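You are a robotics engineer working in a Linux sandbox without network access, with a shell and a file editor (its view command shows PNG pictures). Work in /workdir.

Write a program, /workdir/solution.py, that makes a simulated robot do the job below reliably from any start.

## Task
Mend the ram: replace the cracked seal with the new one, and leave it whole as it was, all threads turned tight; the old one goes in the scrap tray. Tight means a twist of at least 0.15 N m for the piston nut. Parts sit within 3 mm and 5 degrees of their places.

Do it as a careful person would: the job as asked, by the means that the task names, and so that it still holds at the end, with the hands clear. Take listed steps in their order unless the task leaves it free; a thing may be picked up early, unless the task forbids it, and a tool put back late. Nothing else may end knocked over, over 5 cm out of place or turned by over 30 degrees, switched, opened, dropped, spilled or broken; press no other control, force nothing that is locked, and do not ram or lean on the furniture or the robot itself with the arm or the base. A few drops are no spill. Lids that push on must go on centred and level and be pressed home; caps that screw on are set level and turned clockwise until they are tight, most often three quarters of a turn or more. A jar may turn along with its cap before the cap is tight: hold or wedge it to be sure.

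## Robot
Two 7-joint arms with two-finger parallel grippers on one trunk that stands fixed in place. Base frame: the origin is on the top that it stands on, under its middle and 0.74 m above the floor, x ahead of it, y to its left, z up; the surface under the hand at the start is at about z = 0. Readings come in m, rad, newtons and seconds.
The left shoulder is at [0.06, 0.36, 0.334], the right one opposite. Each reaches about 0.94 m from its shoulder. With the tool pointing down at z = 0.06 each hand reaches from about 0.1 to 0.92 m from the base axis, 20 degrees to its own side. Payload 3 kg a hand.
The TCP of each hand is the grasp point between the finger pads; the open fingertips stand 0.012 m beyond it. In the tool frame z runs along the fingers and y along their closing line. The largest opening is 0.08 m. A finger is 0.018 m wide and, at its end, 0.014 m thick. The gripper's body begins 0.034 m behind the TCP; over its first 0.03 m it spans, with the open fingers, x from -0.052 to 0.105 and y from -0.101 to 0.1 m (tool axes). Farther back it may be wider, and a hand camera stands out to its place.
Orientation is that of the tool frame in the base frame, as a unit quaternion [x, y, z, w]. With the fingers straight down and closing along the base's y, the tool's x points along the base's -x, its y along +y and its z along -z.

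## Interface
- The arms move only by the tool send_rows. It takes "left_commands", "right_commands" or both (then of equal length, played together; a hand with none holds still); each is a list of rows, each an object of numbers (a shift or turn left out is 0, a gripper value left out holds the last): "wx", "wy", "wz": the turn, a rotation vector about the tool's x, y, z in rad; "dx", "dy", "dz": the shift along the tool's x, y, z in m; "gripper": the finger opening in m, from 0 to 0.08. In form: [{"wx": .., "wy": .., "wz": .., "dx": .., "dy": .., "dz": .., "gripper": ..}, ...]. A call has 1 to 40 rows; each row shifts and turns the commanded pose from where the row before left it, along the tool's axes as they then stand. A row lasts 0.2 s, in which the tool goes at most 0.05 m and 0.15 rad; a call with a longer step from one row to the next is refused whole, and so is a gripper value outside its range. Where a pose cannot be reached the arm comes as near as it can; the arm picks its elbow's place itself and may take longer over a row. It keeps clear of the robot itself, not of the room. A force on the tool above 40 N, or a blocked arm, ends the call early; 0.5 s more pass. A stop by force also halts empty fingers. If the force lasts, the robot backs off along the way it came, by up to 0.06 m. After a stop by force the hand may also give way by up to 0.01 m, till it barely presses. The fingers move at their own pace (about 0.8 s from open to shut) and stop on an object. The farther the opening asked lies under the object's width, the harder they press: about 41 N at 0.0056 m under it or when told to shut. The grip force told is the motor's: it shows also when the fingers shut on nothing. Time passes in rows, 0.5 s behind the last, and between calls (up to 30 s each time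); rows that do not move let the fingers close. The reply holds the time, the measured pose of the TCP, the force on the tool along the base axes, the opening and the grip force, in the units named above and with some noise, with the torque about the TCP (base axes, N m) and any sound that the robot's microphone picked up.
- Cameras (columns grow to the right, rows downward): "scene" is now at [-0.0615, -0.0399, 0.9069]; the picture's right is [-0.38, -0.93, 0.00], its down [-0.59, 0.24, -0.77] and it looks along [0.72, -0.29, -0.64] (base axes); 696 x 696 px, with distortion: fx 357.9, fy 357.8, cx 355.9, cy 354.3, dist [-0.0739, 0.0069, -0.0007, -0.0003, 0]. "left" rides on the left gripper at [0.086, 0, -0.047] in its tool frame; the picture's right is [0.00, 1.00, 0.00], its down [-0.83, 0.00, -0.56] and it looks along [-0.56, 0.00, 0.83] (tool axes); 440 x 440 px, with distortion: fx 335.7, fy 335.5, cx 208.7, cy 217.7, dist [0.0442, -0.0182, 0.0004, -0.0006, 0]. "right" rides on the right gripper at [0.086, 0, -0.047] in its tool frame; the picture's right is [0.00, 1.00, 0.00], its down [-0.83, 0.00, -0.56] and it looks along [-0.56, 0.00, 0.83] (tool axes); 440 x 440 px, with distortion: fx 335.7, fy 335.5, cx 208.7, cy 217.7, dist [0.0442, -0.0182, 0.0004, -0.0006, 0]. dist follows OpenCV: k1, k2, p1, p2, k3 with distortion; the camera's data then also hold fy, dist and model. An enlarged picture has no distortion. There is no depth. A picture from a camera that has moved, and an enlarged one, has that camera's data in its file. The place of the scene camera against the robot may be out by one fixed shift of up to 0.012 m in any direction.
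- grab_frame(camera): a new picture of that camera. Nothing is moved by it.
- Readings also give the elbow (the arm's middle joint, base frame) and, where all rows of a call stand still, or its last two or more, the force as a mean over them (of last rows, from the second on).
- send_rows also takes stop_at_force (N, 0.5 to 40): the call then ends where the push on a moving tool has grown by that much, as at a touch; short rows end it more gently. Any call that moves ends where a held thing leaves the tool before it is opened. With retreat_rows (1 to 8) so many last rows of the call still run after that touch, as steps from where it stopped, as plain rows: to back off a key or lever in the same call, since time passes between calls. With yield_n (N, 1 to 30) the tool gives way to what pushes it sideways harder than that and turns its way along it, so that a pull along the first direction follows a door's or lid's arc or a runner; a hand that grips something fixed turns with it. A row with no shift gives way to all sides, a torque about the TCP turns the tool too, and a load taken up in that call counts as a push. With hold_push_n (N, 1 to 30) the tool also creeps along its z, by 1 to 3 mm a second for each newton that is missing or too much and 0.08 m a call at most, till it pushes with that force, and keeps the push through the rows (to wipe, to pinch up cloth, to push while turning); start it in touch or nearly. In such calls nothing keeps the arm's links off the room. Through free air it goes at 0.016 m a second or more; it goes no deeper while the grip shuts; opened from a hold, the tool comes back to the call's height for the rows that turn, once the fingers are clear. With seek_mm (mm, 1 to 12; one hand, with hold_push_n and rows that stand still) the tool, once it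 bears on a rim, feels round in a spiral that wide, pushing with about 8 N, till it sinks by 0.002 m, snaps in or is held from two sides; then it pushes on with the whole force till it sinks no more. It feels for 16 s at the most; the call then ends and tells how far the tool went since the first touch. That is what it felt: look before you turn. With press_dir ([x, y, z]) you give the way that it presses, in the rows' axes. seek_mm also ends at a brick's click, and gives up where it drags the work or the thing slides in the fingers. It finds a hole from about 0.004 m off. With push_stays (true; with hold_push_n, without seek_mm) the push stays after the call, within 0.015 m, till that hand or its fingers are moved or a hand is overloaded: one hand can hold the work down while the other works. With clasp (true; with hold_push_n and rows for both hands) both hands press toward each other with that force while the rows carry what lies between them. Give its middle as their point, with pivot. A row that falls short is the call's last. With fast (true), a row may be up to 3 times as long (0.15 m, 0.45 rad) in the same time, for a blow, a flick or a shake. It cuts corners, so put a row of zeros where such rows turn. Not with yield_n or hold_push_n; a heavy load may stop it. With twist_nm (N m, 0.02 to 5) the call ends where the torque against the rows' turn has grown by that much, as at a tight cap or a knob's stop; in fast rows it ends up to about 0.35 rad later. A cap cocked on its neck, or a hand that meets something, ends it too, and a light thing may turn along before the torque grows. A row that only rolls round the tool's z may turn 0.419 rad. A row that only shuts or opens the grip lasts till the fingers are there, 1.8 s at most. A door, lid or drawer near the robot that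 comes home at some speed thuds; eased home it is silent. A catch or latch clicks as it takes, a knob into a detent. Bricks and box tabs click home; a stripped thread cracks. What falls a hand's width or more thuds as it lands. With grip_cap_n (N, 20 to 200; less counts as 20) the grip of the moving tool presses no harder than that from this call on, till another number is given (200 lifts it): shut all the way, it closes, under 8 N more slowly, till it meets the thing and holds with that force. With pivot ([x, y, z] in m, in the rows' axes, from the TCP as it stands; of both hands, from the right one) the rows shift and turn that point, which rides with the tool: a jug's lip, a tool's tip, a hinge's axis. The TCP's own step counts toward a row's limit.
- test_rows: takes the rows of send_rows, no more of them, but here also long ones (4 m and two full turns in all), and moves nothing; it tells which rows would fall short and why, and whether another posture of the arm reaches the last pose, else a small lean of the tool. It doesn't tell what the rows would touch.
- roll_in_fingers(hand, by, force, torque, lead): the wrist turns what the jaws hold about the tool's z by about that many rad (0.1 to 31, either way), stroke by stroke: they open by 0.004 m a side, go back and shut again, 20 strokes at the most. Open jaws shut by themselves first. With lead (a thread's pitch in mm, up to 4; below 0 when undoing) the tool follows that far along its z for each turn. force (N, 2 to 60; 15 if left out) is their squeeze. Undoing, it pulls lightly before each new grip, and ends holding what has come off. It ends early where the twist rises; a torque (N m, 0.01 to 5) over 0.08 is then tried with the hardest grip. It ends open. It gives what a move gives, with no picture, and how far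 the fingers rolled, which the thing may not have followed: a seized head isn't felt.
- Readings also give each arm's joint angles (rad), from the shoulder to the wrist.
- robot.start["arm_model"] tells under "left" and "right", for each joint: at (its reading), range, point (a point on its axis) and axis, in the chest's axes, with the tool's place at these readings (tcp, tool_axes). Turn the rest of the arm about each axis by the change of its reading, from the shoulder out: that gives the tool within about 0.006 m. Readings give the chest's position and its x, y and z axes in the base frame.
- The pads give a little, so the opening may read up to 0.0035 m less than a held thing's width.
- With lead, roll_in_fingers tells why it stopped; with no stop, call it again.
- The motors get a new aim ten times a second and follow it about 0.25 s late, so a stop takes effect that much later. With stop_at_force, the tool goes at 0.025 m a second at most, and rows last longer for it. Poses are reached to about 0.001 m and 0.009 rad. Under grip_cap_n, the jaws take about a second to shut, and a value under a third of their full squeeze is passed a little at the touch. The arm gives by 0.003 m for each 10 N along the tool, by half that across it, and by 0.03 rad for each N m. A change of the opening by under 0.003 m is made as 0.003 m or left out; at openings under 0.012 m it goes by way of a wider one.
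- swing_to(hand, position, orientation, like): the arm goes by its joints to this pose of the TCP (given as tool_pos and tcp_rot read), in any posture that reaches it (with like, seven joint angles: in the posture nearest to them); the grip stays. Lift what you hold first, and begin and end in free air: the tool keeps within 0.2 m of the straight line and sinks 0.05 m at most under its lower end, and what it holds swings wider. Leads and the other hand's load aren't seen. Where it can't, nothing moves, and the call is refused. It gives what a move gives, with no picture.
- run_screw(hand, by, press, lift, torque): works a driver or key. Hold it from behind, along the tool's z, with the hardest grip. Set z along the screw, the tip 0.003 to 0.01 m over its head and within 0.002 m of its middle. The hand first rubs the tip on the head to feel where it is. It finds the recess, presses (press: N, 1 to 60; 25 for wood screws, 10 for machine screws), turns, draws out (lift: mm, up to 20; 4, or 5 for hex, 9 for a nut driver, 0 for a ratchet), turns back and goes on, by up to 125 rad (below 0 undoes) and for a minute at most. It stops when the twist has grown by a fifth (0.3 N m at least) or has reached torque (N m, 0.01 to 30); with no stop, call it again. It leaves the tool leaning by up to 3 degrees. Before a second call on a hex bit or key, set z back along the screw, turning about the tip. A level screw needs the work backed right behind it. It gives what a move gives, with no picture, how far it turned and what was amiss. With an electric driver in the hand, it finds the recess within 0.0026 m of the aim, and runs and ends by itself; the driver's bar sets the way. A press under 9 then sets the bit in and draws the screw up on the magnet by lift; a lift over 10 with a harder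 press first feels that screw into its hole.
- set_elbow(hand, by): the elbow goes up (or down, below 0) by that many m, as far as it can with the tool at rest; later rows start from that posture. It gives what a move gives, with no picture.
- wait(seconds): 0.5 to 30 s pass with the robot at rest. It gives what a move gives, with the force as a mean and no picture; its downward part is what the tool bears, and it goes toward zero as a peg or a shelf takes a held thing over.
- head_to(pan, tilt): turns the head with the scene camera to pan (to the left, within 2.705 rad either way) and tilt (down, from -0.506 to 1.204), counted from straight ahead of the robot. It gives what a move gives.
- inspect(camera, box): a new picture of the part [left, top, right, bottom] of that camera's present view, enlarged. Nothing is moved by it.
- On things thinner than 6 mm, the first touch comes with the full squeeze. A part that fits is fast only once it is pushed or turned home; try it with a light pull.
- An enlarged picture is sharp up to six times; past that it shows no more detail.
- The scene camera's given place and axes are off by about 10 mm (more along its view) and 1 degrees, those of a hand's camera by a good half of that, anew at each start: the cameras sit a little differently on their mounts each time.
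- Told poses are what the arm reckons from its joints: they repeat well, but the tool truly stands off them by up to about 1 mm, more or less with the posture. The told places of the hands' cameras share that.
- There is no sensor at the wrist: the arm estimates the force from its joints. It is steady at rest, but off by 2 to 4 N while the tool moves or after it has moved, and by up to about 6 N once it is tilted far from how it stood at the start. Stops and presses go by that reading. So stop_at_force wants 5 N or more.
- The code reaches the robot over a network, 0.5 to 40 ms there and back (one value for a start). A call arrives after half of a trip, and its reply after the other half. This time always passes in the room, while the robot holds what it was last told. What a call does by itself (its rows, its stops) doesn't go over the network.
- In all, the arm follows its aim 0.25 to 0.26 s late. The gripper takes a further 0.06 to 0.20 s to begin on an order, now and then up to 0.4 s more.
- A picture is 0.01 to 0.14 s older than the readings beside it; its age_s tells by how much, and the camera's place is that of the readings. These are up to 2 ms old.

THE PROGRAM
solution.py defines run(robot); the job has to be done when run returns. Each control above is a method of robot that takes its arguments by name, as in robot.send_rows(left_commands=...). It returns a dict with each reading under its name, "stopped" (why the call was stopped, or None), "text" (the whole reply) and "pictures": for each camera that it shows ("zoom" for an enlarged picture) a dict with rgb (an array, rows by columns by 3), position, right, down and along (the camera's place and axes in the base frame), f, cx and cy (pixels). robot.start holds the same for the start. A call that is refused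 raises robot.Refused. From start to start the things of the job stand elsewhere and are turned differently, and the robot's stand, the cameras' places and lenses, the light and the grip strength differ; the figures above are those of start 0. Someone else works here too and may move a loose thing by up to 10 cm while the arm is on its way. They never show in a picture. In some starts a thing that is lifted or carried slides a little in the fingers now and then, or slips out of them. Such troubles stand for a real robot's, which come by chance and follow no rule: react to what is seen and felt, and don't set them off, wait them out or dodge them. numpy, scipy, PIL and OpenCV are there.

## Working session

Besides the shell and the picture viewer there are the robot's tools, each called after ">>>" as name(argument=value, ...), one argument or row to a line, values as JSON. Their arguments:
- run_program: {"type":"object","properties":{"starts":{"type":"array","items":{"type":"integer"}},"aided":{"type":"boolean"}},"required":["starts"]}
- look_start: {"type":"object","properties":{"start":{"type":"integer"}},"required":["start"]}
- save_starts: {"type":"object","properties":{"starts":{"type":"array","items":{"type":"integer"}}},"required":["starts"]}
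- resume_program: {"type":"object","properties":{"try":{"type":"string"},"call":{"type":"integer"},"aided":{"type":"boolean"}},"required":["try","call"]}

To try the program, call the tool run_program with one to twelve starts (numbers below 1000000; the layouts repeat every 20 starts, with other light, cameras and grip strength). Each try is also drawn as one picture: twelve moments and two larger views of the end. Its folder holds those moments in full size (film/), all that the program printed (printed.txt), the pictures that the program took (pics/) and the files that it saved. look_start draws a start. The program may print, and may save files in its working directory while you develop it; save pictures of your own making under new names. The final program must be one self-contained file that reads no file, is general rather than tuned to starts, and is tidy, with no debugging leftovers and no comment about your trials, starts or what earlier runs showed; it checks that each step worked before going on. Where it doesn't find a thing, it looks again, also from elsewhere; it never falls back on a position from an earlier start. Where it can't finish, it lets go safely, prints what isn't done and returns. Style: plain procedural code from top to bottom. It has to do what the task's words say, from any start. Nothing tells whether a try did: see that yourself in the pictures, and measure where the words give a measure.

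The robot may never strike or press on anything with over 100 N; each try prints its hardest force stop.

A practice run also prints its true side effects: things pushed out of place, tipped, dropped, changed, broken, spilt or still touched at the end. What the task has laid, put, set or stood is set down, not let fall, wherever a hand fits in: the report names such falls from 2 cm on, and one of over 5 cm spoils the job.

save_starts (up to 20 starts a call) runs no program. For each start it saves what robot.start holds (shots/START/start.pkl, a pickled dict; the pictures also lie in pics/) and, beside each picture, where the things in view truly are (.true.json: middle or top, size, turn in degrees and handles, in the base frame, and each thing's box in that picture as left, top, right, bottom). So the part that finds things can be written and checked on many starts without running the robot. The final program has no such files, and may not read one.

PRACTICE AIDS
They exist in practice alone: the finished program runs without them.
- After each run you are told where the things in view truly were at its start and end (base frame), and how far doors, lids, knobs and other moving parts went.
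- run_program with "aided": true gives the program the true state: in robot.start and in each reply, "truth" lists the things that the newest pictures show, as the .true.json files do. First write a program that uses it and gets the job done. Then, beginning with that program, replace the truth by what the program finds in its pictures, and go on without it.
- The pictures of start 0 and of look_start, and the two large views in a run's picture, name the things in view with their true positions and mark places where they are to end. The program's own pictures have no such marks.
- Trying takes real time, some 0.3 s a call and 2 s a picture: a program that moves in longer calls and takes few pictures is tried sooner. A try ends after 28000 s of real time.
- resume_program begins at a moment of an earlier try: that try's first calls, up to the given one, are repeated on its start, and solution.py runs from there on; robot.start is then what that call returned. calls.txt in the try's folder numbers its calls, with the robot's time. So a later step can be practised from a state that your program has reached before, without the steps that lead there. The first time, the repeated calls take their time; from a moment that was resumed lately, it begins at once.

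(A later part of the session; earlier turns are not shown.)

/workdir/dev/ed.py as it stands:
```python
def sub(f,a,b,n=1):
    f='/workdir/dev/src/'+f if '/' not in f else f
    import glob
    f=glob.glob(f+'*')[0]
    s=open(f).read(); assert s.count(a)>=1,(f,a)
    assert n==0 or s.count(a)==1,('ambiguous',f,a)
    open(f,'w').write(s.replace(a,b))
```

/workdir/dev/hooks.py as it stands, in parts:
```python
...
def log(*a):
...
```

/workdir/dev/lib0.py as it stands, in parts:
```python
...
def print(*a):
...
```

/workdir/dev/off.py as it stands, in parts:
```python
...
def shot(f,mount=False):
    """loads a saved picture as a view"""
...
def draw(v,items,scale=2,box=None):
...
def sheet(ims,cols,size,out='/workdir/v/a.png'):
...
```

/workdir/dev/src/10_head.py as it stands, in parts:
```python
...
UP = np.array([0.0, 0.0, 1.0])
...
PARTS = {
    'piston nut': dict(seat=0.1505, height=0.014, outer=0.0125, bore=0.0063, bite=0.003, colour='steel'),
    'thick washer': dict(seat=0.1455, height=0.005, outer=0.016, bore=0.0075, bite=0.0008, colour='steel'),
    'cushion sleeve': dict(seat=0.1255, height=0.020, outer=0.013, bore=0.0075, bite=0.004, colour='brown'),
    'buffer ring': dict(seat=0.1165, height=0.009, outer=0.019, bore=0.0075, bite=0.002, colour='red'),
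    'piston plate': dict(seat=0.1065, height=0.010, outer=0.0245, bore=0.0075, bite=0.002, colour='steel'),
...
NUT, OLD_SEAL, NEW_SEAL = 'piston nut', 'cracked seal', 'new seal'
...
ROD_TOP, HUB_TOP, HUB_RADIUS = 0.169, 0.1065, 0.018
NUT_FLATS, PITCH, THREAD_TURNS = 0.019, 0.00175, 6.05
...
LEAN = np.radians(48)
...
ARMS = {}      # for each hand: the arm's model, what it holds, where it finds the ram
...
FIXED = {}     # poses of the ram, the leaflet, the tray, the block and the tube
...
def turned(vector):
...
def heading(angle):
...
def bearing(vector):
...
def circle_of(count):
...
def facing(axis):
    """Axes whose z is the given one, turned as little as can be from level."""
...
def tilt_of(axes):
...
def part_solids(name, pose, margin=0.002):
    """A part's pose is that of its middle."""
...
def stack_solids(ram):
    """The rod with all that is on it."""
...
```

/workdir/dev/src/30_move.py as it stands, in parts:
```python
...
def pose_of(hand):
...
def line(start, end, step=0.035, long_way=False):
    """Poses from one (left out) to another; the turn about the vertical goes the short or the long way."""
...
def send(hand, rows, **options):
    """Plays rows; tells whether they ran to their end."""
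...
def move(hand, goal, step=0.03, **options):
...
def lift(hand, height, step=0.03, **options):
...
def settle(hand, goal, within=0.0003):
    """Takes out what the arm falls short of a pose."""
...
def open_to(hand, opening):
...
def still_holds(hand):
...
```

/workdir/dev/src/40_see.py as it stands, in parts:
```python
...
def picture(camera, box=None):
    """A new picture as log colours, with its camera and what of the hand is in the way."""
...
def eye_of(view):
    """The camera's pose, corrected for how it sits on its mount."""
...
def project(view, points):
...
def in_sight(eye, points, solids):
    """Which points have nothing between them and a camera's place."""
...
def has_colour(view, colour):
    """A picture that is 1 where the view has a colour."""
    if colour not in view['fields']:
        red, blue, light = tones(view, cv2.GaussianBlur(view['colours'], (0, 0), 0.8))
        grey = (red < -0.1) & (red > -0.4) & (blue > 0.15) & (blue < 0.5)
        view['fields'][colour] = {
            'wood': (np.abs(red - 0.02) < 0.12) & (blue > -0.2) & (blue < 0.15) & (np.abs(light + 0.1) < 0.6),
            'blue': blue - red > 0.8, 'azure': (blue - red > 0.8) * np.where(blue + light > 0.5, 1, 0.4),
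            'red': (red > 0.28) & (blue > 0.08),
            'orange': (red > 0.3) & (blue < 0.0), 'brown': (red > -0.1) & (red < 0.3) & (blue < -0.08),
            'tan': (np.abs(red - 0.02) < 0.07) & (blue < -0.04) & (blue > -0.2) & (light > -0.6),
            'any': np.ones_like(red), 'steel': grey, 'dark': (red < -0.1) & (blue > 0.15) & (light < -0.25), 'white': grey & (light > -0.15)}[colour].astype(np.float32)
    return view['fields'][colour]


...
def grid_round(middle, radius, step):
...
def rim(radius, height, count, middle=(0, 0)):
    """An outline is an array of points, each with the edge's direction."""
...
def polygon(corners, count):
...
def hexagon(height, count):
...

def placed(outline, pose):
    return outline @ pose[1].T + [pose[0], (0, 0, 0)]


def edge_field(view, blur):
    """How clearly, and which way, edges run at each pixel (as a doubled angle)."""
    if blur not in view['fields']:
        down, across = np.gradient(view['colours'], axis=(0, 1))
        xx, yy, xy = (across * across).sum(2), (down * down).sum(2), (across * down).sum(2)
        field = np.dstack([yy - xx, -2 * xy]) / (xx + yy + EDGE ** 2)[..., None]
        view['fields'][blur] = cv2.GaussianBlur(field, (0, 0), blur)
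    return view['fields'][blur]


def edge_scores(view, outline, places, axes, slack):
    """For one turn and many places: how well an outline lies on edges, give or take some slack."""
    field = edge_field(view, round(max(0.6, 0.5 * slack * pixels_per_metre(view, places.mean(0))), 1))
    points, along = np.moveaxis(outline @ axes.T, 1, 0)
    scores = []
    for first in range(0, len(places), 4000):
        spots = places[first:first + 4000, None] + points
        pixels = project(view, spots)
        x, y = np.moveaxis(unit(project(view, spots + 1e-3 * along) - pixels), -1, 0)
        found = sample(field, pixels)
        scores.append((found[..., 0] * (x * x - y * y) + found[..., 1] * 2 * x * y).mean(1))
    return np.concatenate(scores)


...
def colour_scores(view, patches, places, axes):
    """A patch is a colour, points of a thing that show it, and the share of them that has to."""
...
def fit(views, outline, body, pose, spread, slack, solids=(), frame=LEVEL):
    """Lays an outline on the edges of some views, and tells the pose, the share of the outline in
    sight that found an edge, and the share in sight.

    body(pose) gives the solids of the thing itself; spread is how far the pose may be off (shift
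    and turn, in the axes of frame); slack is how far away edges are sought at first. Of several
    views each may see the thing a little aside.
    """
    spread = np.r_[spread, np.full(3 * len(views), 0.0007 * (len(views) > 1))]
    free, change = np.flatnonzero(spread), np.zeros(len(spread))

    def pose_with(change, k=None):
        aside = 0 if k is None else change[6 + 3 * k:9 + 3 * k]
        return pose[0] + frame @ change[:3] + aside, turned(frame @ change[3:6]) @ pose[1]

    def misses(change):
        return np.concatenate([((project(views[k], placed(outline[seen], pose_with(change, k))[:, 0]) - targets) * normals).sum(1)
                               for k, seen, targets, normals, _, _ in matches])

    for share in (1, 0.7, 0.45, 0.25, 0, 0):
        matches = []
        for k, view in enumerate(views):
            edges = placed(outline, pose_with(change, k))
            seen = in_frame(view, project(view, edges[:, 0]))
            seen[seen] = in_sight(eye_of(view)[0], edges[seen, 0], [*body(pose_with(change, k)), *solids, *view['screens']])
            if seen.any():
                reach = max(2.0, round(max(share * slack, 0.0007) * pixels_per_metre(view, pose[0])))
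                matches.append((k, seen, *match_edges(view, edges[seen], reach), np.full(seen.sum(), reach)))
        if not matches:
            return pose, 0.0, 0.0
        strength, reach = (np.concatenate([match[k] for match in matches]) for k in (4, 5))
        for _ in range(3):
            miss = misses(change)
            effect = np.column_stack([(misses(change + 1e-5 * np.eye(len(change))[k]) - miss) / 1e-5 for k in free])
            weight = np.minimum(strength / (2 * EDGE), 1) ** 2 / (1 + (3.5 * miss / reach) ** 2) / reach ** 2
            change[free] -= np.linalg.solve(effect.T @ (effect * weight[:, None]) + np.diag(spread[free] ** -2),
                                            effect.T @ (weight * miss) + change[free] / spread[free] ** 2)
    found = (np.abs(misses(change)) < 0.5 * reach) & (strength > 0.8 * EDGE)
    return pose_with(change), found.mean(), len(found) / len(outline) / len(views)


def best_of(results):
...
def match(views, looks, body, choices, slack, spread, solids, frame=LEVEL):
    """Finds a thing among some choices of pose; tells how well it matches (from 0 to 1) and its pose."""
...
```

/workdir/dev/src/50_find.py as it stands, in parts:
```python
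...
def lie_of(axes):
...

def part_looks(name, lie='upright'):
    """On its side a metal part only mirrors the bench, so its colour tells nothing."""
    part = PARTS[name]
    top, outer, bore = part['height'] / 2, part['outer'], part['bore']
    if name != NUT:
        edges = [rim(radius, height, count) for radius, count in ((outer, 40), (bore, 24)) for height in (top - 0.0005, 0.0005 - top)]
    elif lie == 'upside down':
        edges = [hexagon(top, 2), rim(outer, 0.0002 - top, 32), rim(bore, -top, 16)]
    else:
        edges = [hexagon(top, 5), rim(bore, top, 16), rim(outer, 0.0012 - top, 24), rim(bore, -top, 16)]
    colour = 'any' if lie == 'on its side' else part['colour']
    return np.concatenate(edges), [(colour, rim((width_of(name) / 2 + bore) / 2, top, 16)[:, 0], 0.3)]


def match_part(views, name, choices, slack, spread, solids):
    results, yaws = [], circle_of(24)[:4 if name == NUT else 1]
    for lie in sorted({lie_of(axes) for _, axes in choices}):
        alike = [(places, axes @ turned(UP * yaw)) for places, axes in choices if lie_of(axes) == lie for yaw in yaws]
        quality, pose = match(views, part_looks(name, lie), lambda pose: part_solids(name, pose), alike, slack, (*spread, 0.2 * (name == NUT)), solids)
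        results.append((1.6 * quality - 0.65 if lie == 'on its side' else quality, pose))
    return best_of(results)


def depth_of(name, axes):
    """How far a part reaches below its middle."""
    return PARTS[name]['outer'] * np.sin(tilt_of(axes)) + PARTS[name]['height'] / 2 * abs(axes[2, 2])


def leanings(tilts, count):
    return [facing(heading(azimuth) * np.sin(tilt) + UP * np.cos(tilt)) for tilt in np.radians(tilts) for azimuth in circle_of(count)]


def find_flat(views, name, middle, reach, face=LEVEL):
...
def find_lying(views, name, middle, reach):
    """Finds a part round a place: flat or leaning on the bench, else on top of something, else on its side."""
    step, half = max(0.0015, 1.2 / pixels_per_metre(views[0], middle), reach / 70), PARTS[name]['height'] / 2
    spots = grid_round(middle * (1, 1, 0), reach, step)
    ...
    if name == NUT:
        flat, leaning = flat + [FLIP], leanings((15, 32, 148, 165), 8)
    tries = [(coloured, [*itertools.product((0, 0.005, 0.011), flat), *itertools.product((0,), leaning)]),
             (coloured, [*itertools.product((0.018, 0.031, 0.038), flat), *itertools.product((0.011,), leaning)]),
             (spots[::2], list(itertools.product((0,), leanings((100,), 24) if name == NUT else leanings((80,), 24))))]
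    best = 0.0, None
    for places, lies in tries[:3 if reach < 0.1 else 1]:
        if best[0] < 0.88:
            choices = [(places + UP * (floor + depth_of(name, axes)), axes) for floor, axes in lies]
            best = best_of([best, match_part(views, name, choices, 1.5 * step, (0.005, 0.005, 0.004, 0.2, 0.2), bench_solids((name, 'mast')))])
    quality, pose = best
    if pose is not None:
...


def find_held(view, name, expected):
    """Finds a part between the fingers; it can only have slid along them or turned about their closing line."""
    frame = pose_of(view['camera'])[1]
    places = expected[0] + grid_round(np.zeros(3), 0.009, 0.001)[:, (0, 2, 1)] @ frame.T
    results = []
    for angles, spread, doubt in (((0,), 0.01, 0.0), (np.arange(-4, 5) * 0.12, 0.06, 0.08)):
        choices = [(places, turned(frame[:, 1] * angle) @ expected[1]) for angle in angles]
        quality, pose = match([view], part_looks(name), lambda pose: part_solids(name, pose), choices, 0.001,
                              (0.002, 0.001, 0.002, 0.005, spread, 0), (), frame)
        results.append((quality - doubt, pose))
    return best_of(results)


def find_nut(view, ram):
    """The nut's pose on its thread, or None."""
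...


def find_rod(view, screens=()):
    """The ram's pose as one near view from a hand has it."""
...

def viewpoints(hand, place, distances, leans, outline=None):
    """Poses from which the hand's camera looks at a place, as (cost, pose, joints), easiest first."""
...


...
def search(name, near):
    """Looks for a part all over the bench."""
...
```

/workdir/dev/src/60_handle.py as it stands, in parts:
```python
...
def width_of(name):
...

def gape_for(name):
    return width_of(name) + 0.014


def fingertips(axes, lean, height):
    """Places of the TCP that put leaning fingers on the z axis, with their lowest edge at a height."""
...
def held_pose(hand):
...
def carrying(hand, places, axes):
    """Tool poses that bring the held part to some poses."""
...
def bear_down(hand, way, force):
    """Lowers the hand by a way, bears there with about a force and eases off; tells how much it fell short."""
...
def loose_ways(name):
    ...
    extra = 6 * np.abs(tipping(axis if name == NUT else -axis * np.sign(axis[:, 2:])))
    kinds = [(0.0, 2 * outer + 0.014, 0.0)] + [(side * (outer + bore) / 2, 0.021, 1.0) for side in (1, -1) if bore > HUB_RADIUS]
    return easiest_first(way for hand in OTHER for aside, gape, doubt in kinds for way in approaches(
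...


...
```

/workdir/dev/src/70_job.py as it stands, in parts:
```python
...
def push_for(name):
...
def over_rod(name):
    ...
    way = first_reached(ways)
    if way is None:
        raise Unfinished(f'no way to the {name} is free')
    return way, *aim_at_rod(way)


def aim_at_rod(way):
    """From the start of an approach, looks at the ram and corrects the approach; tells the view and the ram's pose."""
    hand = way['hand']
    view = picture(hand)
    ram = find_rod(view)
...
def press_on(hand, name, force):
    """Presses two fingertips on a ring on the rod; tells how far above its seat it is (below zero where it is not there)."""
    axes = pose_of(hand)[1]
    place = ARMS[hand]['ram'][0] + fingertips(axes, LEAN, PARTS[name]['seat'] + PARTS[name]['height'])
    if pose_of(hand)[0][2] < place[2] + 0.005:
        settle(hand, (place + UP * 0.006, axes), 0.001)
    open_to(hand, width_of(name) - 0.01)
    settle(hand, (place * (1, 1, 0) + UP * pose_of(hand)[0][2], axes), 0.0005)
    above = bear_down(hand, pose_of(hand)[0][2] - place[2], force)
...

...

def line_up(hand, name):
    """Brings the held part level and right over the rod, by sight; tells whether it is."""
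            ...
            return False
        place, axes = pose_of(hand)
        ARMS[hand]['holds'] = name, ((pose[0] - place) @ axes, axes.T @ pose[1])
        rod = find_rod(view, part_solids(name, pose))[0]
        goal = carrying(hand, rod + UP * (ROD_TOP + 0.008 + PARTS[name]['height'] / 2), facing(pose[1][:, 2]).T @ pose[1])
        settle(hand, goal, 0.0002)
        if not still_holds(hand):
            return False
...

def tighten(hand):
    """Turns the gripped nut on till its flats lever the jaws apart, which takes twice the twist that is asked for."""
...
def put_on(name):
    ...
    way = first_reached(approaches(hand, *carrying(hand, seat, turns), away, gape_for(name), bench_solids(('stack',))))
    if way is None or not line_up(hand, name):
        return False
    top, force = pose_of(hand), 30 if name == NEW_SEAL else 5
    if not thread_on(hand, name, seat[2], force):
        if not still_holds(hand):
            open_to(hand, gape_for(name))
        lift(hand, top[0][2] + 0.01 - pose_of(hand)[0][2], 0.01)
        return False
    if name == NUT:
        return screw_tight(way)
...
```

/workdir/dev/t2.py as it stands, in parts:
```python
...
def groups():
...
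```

```bash
cd /workdir && cat > /tmp/t.py <<'E'
exec(open('/workdir/dev/off.py').read())
ims=[]
for s in (0,1,4,6,7,12,14):
    out=[]; seen=set()
    for f in sorted(glob.glob(f'runs/023_start{s}/s*line_up.pkl')):
        v=shot(f,True); h=v['camera']; n=ARMS[h]['holds'][0]
        if PARTS[n]['bore']<0.018 or n in seen: continue
        seen.add(n)
        scr=part_solids(n,held_pose(h)); ram=find_rod(v,scr); res=[]
        for r1,r2 in ((0.0175,0.0183),(0.018,0.0186)):
            ol=np.concatenate([rim(r1,HUB_TOP,32),rim(r2,PARTS[n]['seat'],32)])
            p,found,sn=fit([v],ol,stack_solids,ram,(0.0015,0.0015,0,0,0,0),0.002,scr); res.append(f'{np.round((p[0]-ram[0])[:2]*1000,1)} {found:.2f}')
        T={t['name']:t for t in v['truth']}
        print(s,n[:4],'rod',np.round(ram[0][:2]*1000,1),*res,T.get('piston body',{}).get('centre'))
        if len(ims)<6: ims.append(draw(v,[placed(ol,p)],8,(p[0]+UP*0.1,0.035)))
sheet(ims,3,450)
E
python /tmp/t.py
```

```text
0 new  rod [549.4 -60.3] [-0.1  0.1] 0.78 [0.3 0.7] 1.00 [0.55, -0.06, 0.083]
1 new  rod [ 289.6 -198.8] [-0.3  0. ] 0.69 [-0.   0.2] 1.00 [0.29, -0.2, 0.083]
1 back rod [ 289.8 -198.9] [0.2 0.1] 0.88 [0.2 0.1] 0.98 [0.29, -0.2, 0.083]
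1 guid rod [ 289.6 -198.9] [-0.6  0.3] 0.71 [ 0.  -0.2] 0.89 [0.29, -0.2, 0.083]
4 new  rod [ 276.1 -218.6] [ 0.6 -0.3] 0.77 [ 0.2 -0.1] 0.79 [0.276, -0.219, 0.083]
4 back rod [ 276.7 -218.2] [0.8 0.3] 0.89 [0.2 0.4] 0.79 [0.276, -0.219, 0.083]
4 guid rod [ 276.8 -218.8] [0.4 0.1] 0.67 [0.3 0.2] 0.85 [0.276, -0.219, 0.083]
6 new  rod [551.2 -60.1] [0.3 0.1] 0.69 [ 0.1 -0.3] 0.87 [0.55, -0.06, 0.083]
6 back rod [550.7 -60.2] [ 0.1 -0.2] 0.68 [ 0.2 -0.5] 0.81 [0.55, -0.06, 0.083]
6 guid rod [550.9 -59.7] [0.  0.2] 0.74 [ 0.1 -0.5] 0.67 [0.55, -0.06, 0.083]
7 new  rod [ 189.3 -151. ] [ 0.  -0.4] 0.67 [-0.4 -0.3] 0.75 [0.19, -0.15, 0.083]
7 back rod [ 189.2 -150.9] [0.2 0.3] 0.64 [-0.1  0.5] 0.74 [0.19, -0.15, 0.083]
7 guid rod [ 189.1 -150.8] [-0.1 -0.2] 0.81 [-0.6  0.3] 0.75 [0.19, -0.15, 0.083]
12 new  rod [550.1 -60.9] [ 0.  -0.2] 0.78 [0.4 0.2] 0.88 [0.55, -0.06, 0.083]
12 back rod [550.2 -60.9] [-0.1  0.2] 0.70 [-0.2  0.2] 0.87 [0.55, -0.06, 0.083]
12 guid rod [550.7 -60.8] [0.1 0. ] 0.85 [-0.5 -0.1] 0.68 [0.55, -0.06, 0.083]
14 new  rod [ 277.3 -148.5] [ 0.4 -0.2] 0.88 [-0.  -0.1] 0.93 [0.276, -0.149, 0.083]
14 back rod [ 277.  -148.5] [-0.2  0.4] 0.82 [0.1 0.4] 0.83 [0.276, -0.148, 0.083]
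14 guid rod [ 277.  -148.9] [ 0.5 -0.2] 0.67 [-0.   0.1] 0.75 [0.276, -0.148, 0.083]
```

View /workdir/v/a.png

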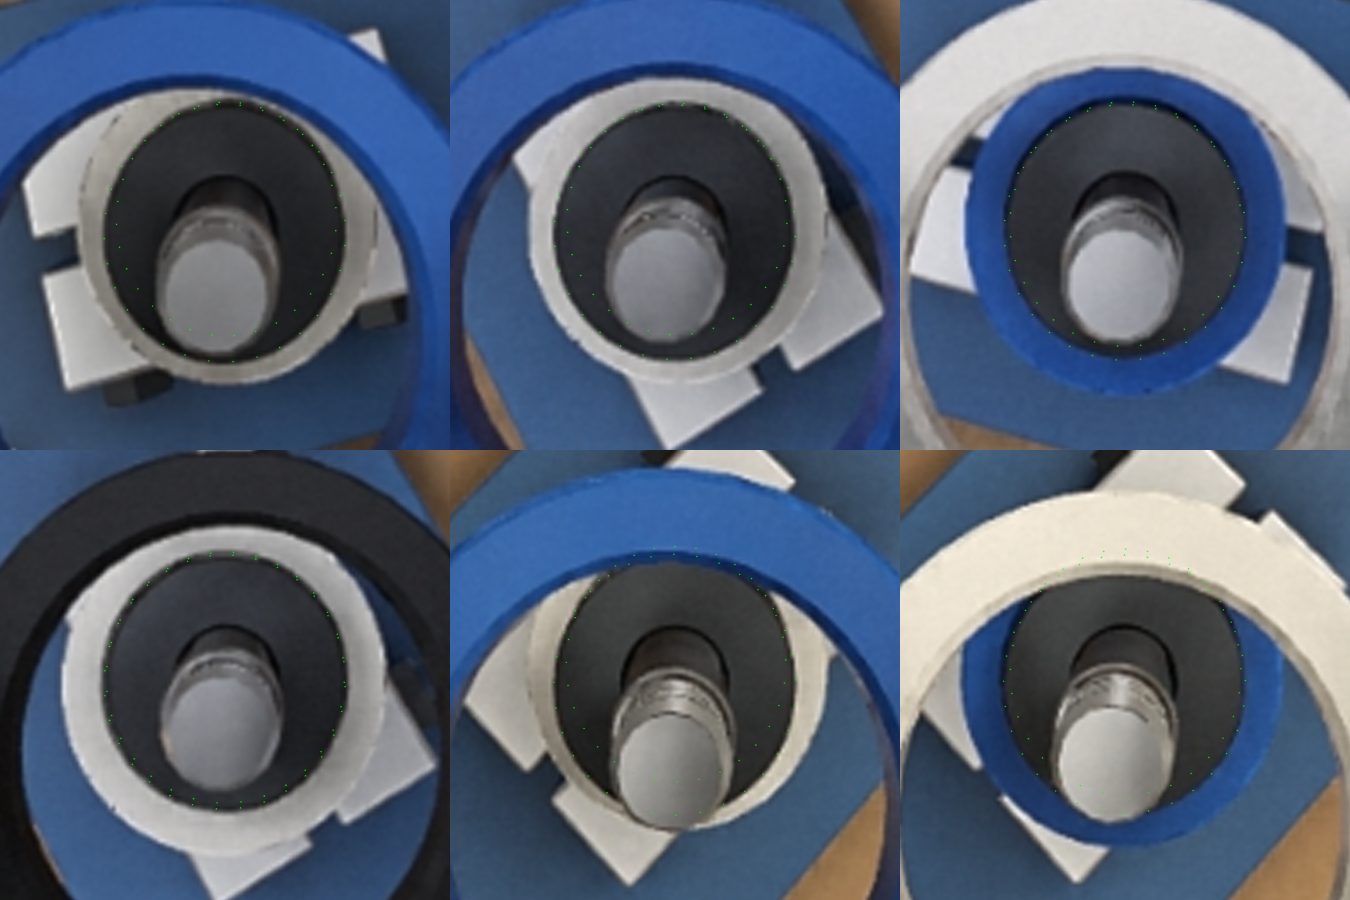

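```bash
cd /workdir && cp -r dev/src dev/src_023 && cat > /tmp/e.py <<'E'
exec(open('/workdir/dev/ed.py').read())
# outlines that depend on the view
sub('40','''def edge_field(view, blur):''','''def outline_in(view, outline, pose):
    """An outline may be a function of where the camera stands, in the thing's own axes."""
    return outline((view['place'] - pose[0]) @ pose[1]) if callable(outline) else outline


def edge_field(view, blur):''')
sub('40','''    points, along = np.moveaxis(outline @ axes.T, 1, 0)''','''    points, along = np.moveaxis(outline_in(view, outline, (places.mean(0), axes)) @ axes.T, 1, 0)''')
sub('40','''    free, change = np.flatnonzero(spread), np.zeros(len(spread))
''','''    free, change = np.flatnonzero(spread), np.zeros(len(spread))
    outlines = [outline_in(view, outline, pose) for view in views]
''')
sub('40','placed(outline[seen], pose_with(change, k))','placed(outlines[k][seen], pose_with(change, k))')
sub('40','edges = placed(outline, pose_with(change, k))','edges = placed(outlines[k], pose_with(change, k))')
sub('40','len(found) / len(outline) / len(views)','len(found) / sum(map(len, outlines))')
sub('40','''def placed(outline, pose):''','''def barrel(radius, half, eye):
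    """The two lines along which a cylinder's side turns away from an eye."""
    aside = radius * heading(bearing(eye) + np.pi / 2)
    return np.array([(side * aside + UP * height, UP) for side in (1, -1) for height in np.linspace(-0.7, 0.7, int(half / 0.001)) * half])


def placed(outline, pose):''')
s=open('/workdir/dev/src/50_find.py').read()
a=s.index('def part_looks'); b=s.index('def depth_of')
s=s[:a]+'''def part_looks(name, lie='upright'):
    """Of the nut only the face that is uppermost is bright; the others mirror the bench."""
    part = PARTS[name]
    top, outer, bore = part['height'] / 2, part['outer'], part['bore']
    face = rim((width_of(name) / 2 + bore) / 2, top, 16)[:, 0]
    rims = [rim(radius, height, count) for radius, count in ((outer, 40), (bore, 24)) for height in (top - 0.0005, 0.0005 - top)]
    if lie == 'on its side':
        face = np.array([(-width_of(name) / 2, y, z) for y in (-0.003, 0, 0.003) for z in np.linspace(-0.5, 0.5, 4) * top])
    if name != NUT:
        outline = np.concatenate(rims) if lie != 'on its side' else lambda eye: np.concatenate([*rims[:2], barrel(outer, top, eye)])
    elif lie == 'upright':
        outline = np.concatenate([hexagon(top, 5), rim(bore, top, 16), rim(outer, 0.0012 - top, 24), rim(bore, -top, 16)])
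    elif lie == 'upside down':
        outline = np.concatenate([hexagon(top, 2), rim(outer, 0.0002 - top, 32), rim(bore, -top, 16)])
    else:
        flat = polygon([(-NUT_FLATS / 2, y, z) for y, z in ((0.0054, top), (-0.0054, top), (-0.0054, -0.0045), (0.0054, -0.0045))], 8)
        outline = np.concatenate([flat, rim(outer, 0.0002 - top, 24)[8:17]])
    return outline, [(part['colour'], face, 0.3)]


def match_part(views, name, choices, slack, spread, solids):
    results = []
    for lie in sorted({lie_of(axes) for _, axes in choices}):
        rolls = lie == 'on its side'
        yaws = circle_of(24)[:4 if name == NUT and not rolls else 1]
        alike = [(places, axes @ turned(UP * yaw)) for places, axes in choices if lie_of(axes) == lie for yaw in yaws]
        free = (*spread[:2], min(spread[2], 0.002), 0.02, 0.02, 0.2) if rolls else (*spread, 0.2 * (name == NUT))
        results.append(match(views, part_looks(name, lie), lambda pose: part_solids(name, pose), alike, slack, free, solids))
    return best_of(results)


'''+s[b:]
a=s.index('def find_held'); b=s.index('def find_nut')
s=s[:a]+'''def find_held(view, name, expected):
    """Finds a part between the fingers: where it was gripped, else slid along them, else turned about their closing line."""
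    frame, results = pose_of(view['camera'])[1], []
    for reach, angles, doubt in ((0.002, (0,), 0.0), (0.009, (0,), 0.07), (0.009, (-0.5, -0.37, -0.24, -0.12, 0.12, 0.24, 0.37, 0.5), 0.14)):
        places = expected[0] + grid_round(np.zeros(3), reach, 0.001)[:, (0, 2, 1)] @ frame.T
        choices = [(places, turned(frame[:, 1] * angle) @ expected[1]) for angle in angles]
        quality, pose = match([view], part_looks(name), lambda pose: part_solids(name, pose), choices, 0.001,
                              (0.0015, 0.001, 0.0015, 0.005, 0.06 if any(angles) else 0.01, 0), stack_solids(FIXED['ram']), frame)
        results.append((quality - doubt, pose))
    return best_of(results)


'''+s[b:]
open('/workdir/dev/src/50_find.py','w').write(s)
sub('50','''def viewpoints(''','''def find_hub(view, name, screens):
    """The same from the hub of the piston body, down to the seat of a ring."""
    ram = find_rod(view, screens)
    outline = np.concatenate([rim(HUB_RADIUS, HUB_TOP, 32), rim(PARTS[name]['bore'], PARTS[name]['seat'], 32)])
    pose, found, seen = fit([view], outline, stack_solids, ram, (0.001, 0.001, 0, 0, 0, 0), 0.002, screens)
    return pose if found > 0.6 and seen > 0.15 else ram


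def viewpoints(''')
sub('50','''             (spots[::2], list(itertools.product((0,), leanings((100,), 24) if name == NUT else leanings((80,), 24))))]
    best = 0.0, None
    for places, lies in tries[:3 if reach < 0.1 else 1]:
        if best[0] < 0.88:
            choices = [(places + UP * (floor + depth_of(name, axes)), axes) for floor, axes in lies]
''','''''')
sub('50','''    tries = [(coloured, [*itertools.product((0, 0.005, 0.011), flat), *itertools.product((0,), leaning)]),
             (coloured, [*itertools.product((0.018, 0.031, 0.038), flat), *itertools.product((0.011,), leaning)]),
''','''    rolling = [turned(UP * azimuth) @ turned((0, np.radians(103 if name == NUT else 90), 0)) for azimuth in circle_of(36)]
    tries = [[*itertools.product((0, 0.005, 0.011), flat), *itertools.product((0,), leaning + rolling)],
             [*itertools.product((0.018, 0.031, 0.038), flat), *itertools.product((0.011,), leaning + rolling)]]
    best = 0.0, None
    for lies in tries[:2 if reach < 0.1 else 1]:
        if best[0] < 0.88:
            choices = [(coloured + UP * (floor + depth_of(name, axes)), axes) for floor, axes in lies]
''')
sub('50','''"""Finds a part round a place: flat or leaning on the bench, else on top of something, else on its side."""''','''"""Finds a part round a place, flat, leaning or on its side: on the bench, else on top of something."""''')
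sub('50','''    return PARTS[name]['outer'] * np.sin(tilt_of(axes)) + PARTS[name]['height'] / 2 * abs(axes[2, 2])''',
'''    half, outer, sine = PARTS[name]['height'] / 2, PARTS[name]['outer'], np.sin(tilt_of(axes))
    return max(outer * sine + half * axes[2, 2], width_of(name) / 2 * sine - half * axes[2, 2])''')
sub('40',"""'any': np.ones_like(red), ""","")

# building up
s=open('/workdir/dev/src/70_job.py').read()
a=s.index('def line_up'); b=s.index('def tighten')
s=s[:a]+'''def goes_on_hub(name):
    return PARTS[name]['bore'] > HUB_RADIUS


def line_up(hand, name):
    """Brings the held part level and right over the rod or the hub, by sight; tells whether it is."""
    height = (HUB_TOP + 0.02 if goes_on_hub(name) else ROD_TOP + 0.008) + PARTS[name]['height'] / 2
    for _ in range(4):
        view = picture(hand)
        quality, pose = find_held(view, name, held_pose(hand))
        if quality < 0.45 or tilt_of(pose[1]) > 0.2:
            return False
        place, axes = pose_of(hand)
        ARMS[hand]['holds'] = name, ((pose[0] - place) @ axes, axes.T @ pose[1])
        screens = part_solids(name, pose)
        middle = (find_hub(view, name, screens) if goes_on_hub(name) else find_rod(view, screens))[0]
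        goal = carrying(hand, middle + UP * height, facing(pose[1][:, 2]).T @ pose[1])
        if move(hand, goal, 0.01, stop_at_force=12):
            settle(hand, goal, 0.0002)
        if not still_holds(hand):
            return False
        if np.linalg.norm((goal[0] - place) * (1, 1, 0.25)) < 0.0015:
            break
    return True


def thread_on(hand, name, height, force):
    """Lowers the held part till its middle is at a height; tells whether it went over the end of the rod or the hub."""
    entry = (HUB_TOP if goes_on_hub(name) else ROD_TOP) + PARTS[name]['height'] / 2 - height
    for feel in (False, True, True):
        if feel:
            send(hand, [{}] * 3, hold_push_n=max(force, 8), seek_mm=3, press_dir=(-UP @ pose_of(hand)[1]).tolist())
        short = bear_down(hand, held_pose(hand)[0][2] - height, force) if still_holds(hand) else np.inf
        if short < 0.45 * entry or not still_holds(hand):
            return still_holds(hand)
    return False


'''+s[b:]
open('/workdir/dev/src/70_job.py','w').write(s)
sub('70','''    if way is None or not line_up(hand, name):
        return False
    top, force = pose_of(hand), 30 if name == NEW_SEAL else 5
    if not thread_on(hand, name, seat[2], force):
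        if not still_holds(hand):
            open_to(hand, gape_for(name))
        lift(hand, top[0][2] + 0.01 - pose_of(hand)[0][2], 0.01)
        return False
''','''    if way is None:
        return False
    top = pose_of(hand)
    if not (line_up(hand, name) and thread_on(hand, name, seat[2], push_for(name) if name == NEW_SEAL else 5)):
        if not still_holds(hand):
            open_to(hand, gape_for(name))
        lift(hand, top[0][2] + 0.006 - pose_of(hand)[0][2], 0.01)
        return False
''')
sub('70','''    axes = pose_of(hand)[1]
    place = ARMS[hand]['ram'][0] + fingertips(axes, LEAN, PARTS[name]['seat'] + PARTS[name]['height'])
    if pose_of(hand)[0][2] < place[2] + 0.005:
        settle(hand, (place + UP * 0.006, axes), 0.001)
    open_to(hand, width_of(name) - 0.01)
''','''    place, axes = pose_of(hand)
    place[2] = fingertips(axes, LEAN, PARTS[name]['seat'] + PARTS[name]['height'])[2]
    if pose_of(hand)[0][2] < place[2] + 0.008:
        settle(hand, (place + UP * 0.009, axes), 0.001)
    open_to(hand, max(width_of(name) - 0.01, 0.02))
''')
sub('60','''for side in (1, -1) if bore > HUB_RADIUS]''','''for side in (1, -1) if goes_on_hub(name)]''')
sub('70','''def goes_on_hub(name):
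    return PARTS[name]['bore'] > HUB_RADIUS


''','')
sub('60','''def gape_for(name):''','''def goes_on_hub(name):
    return PARTS[name]['bore'] > HUB_RADIUS


def gape_for(name):''')
E
python /tmp/e.py; cat > dev/t23.py <<'E'
exec(open('/workdir/dev/off.py').read())
import re
def views(run,ns): return [shot(glob.glob(f'runs/{run}/s{n:03d}*.pkl')[0],True) for n in ns]
for run,name in (('023_start11','cushion sleeve'),('023_start12',NUT)):
    for l in open(f'runs/{run}/log.txt'):
        m=re.search(r'find_lying \(#(\d+)(?: #(\d+))?\) '+name+r' \[(.*?)\].*TRUE (\[.*?\]) y(\S+) t(\d+)',l)
        if not m or (name==NUT and int(m[1])<69) or int(m[1])>(60 if name!=NUT else 92): continue
        V=views(run,[int(x) for x in m.groups()[:2] if x]); c=np.array(m[3].split(),float); T=np.array(eval(m[4])); t0=time.time()
        q,p=find_lying(V,name,c,0.05 if len(V)==2 else 0.2)
        print(m[1],len(V),'near' if np.linalg.norm((c-T)[:2])<(0.05 if len(V)==2 else 0.2) else 'far ',round(q,2),p and (np.round((p[0]-T)*1000),round(np.degrees(tilt_of(p[1]))),round(np.degrees(bearing(p[1][:,2])))),round(time.time()-t0))
E
python dev/t23.py
```

```text
35 2 near 0.69 (array([ 4., -4., 10.]), 90, 168) 3
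37 2 far  0.36 (array([-472.,  291.,   -0.]), 90, 123) 1
39 2 far  0.0 None 0
41 2 far  0.0 None 0
43 1 near 0.75 (array([-3., -0., -0.]), 90, -12) 1
44 2 near 0.63 (array([ 2.,  2., -3.]), 0, 0) 3
46 1 far  0.0 None 1
47 1 near 0.67 (array([-16.,  14.,   3.]), 55, 153) 0
48 2 near 0.65 (array([ 2., -2., -3.]), 0, 0) 3
50 1 far  0.76 (array([-2., -1.,  0.]), 90, -29) 0
51 2 near 0.74 (array([ 2., -2.,  0.]), 90, -16) 3
53 1 far  0.0 None 0
54 1 far  0.0 None 0
55 1 far  0.66 (array([319., 121.,  -0.]), 90, -142) 0
56 1 far  0.0 None 0
57 1 far  0.61 (array([-373.,  277.,    3.]), 49, -150) 0
58 1 far  0.27 (array([-380.,  244.,    3.]), 76, 119) 0
59 1 far  0.08 (array([  24., -460.,   -0.]), 90, -134) 0
60 1 far  0.0 None 0
69 2 near 0.85 (array([ 5., -0., -0.]), 103, 146) 3
71 2 far  0.2 (array([97., -4., 11.]), 103, 149) 0
73 2 far  0.0 None 0
75 2 far  0.0 None 0
77 2 far  0.51 (array([-553., -672.,   -4.]), 180, 0) 24
79 2 far  0.74 (array([155.,  37.,  10.]), 153, -95) 10
81 2 far  0.0 None 0
83 2 near 0.8 (array([ 1., -1.,  0.]), 103, 60) 3
85 1 near 0.87 (array([ 1., -1., -0.]), 103, 62) 2
86 1 near 0.88 (array([191., 107.,  -0.]), 103, -90) 3
87 1 far  0.22 (array([ 188., -191.,   -4.]), 180, 0) 5
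88 1 far  0.84 (array([-131.,   65.,   -0.]), 103, 80) 2
89 2 far  0.63 (array([-375., -158.,   -4.]), 0, 0) 8
91 1 near 0.89 (array([-1., -1., -0.]), 103, 51) 9
92 1 far  0.17 (array([ 59., -76.,  -0.]), 148, 0) 6
```

```bash
cd /workdir && cat > /tmp/t.py <<'E'
exec(open('/workdir/dev/off.py').read())
def views(run,ns): return [shot(glob.glob(f'runs/{run}/s{n:03d}*.pkl')[0],True) for n in ns]
ims=[]
def show(V,name,p):
    for v in V:
        ol=outline_in(v,part_looks(name,lie_of(p[1]))[0],p); e=placed(ol,p); seen=in_sight(eye_of(v)[0],e[:,0],part_solids(name,p))
        ims.append(draw(v,[e[seen],part_looks(name,lie_of(p[1]))[1][0][1]@p[1].T+p[0]],10,(p[0],0.022)))
for ns in ((35,36),(44,45)):
    V=views('023_start11',ns); q,p=match_part(V,'cushion sleeve',[(grid_round(np.array([0.584,-0.321,0.013]),0.005,0.001),turned(UP*a)@turned((0,np.pi/2,0))) for a in circle_of(36)],0.002,(0.005,0.005,0.004,0.2,0.2),[]); print(q,p[0],[colour_scores(v,part_looks('cushion sleeve','on its side')[1],p[0][None],p[1]) for v in V]); show(V,'cushion sleeve',p)
for ns,c,r in (((69,70),(0.423,-0.122,0),0.05),((83,84),(0.423,-0.122,0),0.05),((86,),(0.614,-0.015,0),0.05),((88,),(0.292,-0.057,0),0.05),((79,80),(0.578,-0.085,0),0.05)):
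    V=views('023_start12',ns); q,p=find_lying(V,NUT,np.array(c),r); print(q,p[0]); show(V,NUT,p)
sheet(ims,4,380)
E
python /tmp/t.py
```

```text
0.7066666666666667 [ 0.588 -0.324  0.012] [array([1.]), array([0.99])]
0.6760204180973728 [ 0.586 -0.323  0.013] [array([0.917]), array([0.784])]
0.8353658536585367 [ 0.428 -0.122  0.011]
0.8040540540540541 [ 0.424 -0.123  0.011]
0.8647957058941446 [ 0.614 -0.015  0.011]
0.8611111111111112 [ 0.292 -0.056  0.011]
0.7134146341463414 [ 0.614 -0.107  0.011]
```

View /workdir/v/a.png

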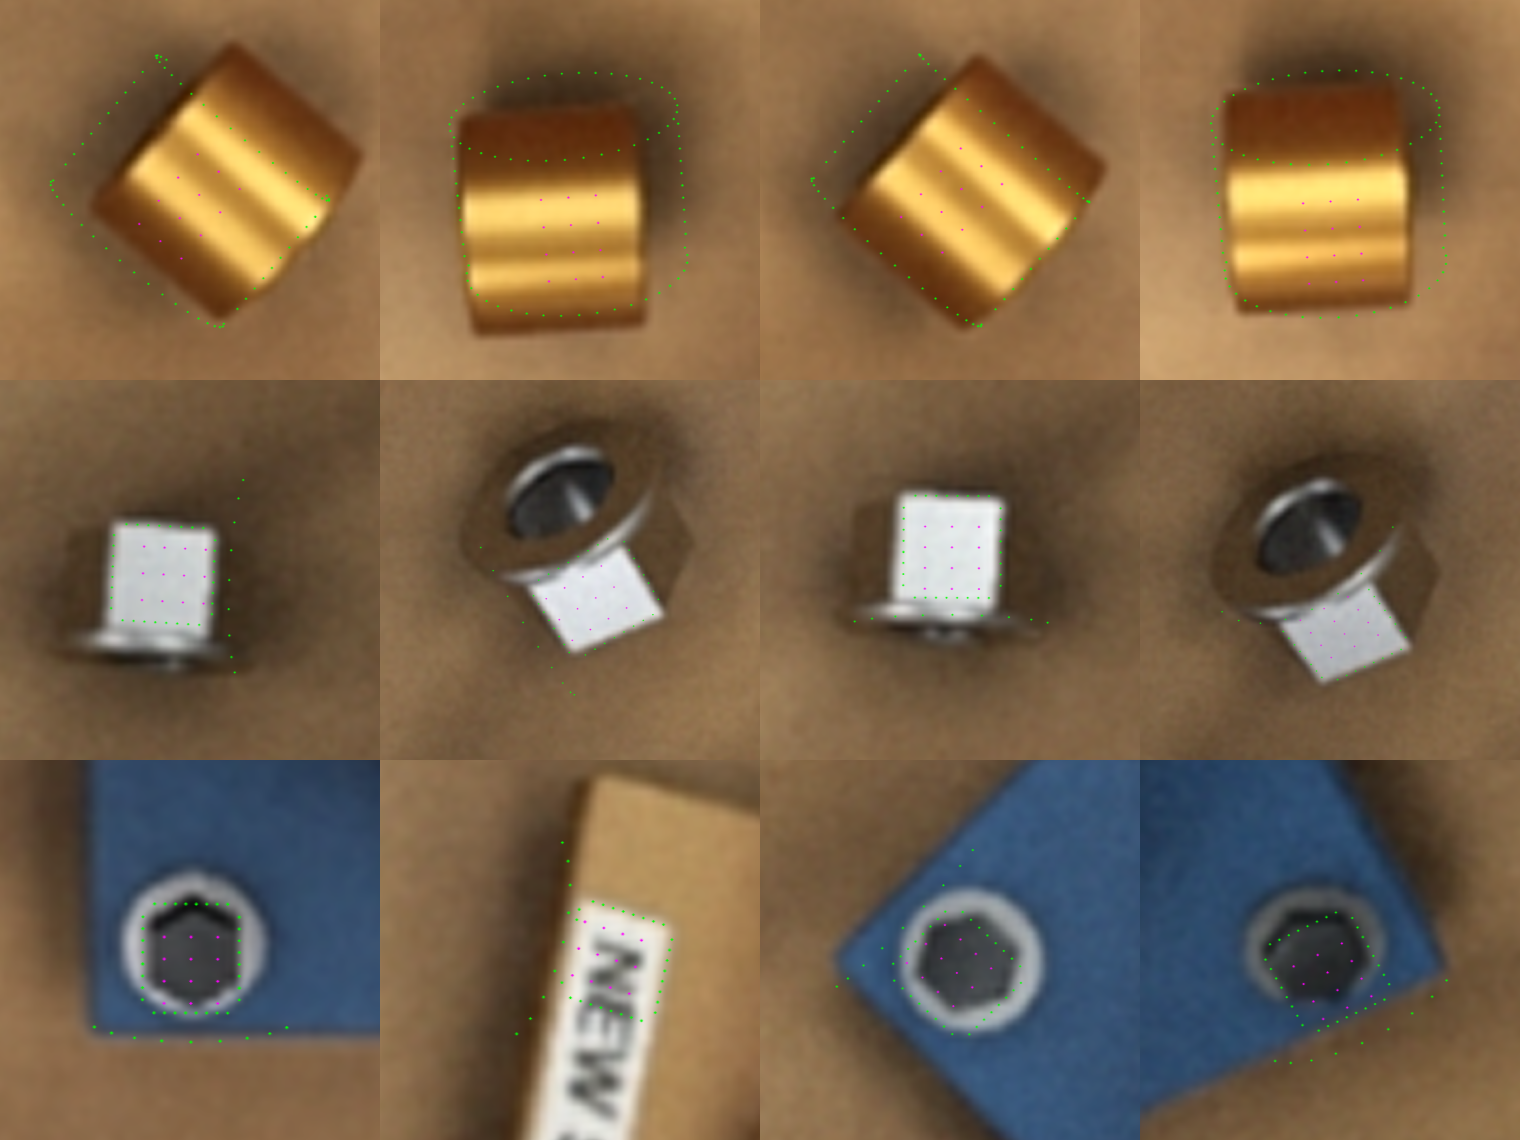

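```bash
cd /workdir && cat > /tmp/t2.py <<'E'
exec(open('/tmp/t.py').read().split('for ns in')[0])
for ns in ((35,36),(44,45)):
    V=views('023_start11',ns); R=[]
    for a in circle_of(36)[:18]:
        ax=turned(UP*a)@turned((0,np.pi/2,0)); ol,pa=part_looks('cushion sleeve','on its side'); pl=grid_round(np.array([0.584,-0.321,0.013]),0.005,0.001)
        sc=sum(edge_scores(v,ol,pl,ax,0.002) for v in V); k=sc.argmax()
        p,f,s=fit(V,ol,lambda p:part_solids('cushion sleeve',p),(pl[k],ax),(0.005,0.005,0.002,0.02,0.02,0.2),0.003); R.append((f,p)); print(round(np.degrees(a)),'%.2f/%.2f'%(sc[k],f),end='; ')
    print(); show(V,'cushion sleeve',best_of(R)[1])
V=views('023_start11',(35,36))
for v in V:
    c=project(v,np.array([0.584,-0.321,0.013])).astype(int); F=np.linalg.norm(edge_field(v,0.6),axis=2)[c[1]-40:c[1]+40,c[0]-40:c[0]+40]; ims.append(np.uint8(np.dstack([F]*3)*255))
    F=has_colour(v,'brown')[c[1]-40:c[1]+40,c[0]-40:c[0]+40]; ims.append(np.uint8(np.dstack([F]*3)*255))
sheet(ims,4,380)
E
python /tmp/t2.py
```

```text
0 0.65/0.33; 10 0.48/0.37; 20 0.30/0.21; 30 0.19/0.20; 40 0.09/0.28; 50 0.11/0.30; 60 0.17/0.37; 70 0.29/0.64; 80 0.42/0.61; 90 0.16/0.64; 100 0.07/0.32; 110 0.06/0.26; 120 0.16/0.23; 130 0.30/0.28; 140 0.40/0.26; 150 0.58/0.36; 160 0.74/0.50; 170 0.77/0.50; 
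0 0.64/0.29; 10 0.47/0.35; 20 0.32/0.24; 30 0.22/0.23; 40 0.13/0.22; 50 0.12/0.32; 60 0.19/0.40; 70 0.33/0.45; 80 0.40/0.65; 90 0.14/0.66; 100 0.05/0.31; 110 0.11/0.23; 120 0.18/0.23; 130 0.32/0.29; 140 0.42/0.37; 150 0.57/0.38; 160 0.73/0.40; 170 0.73/0.39; 
```

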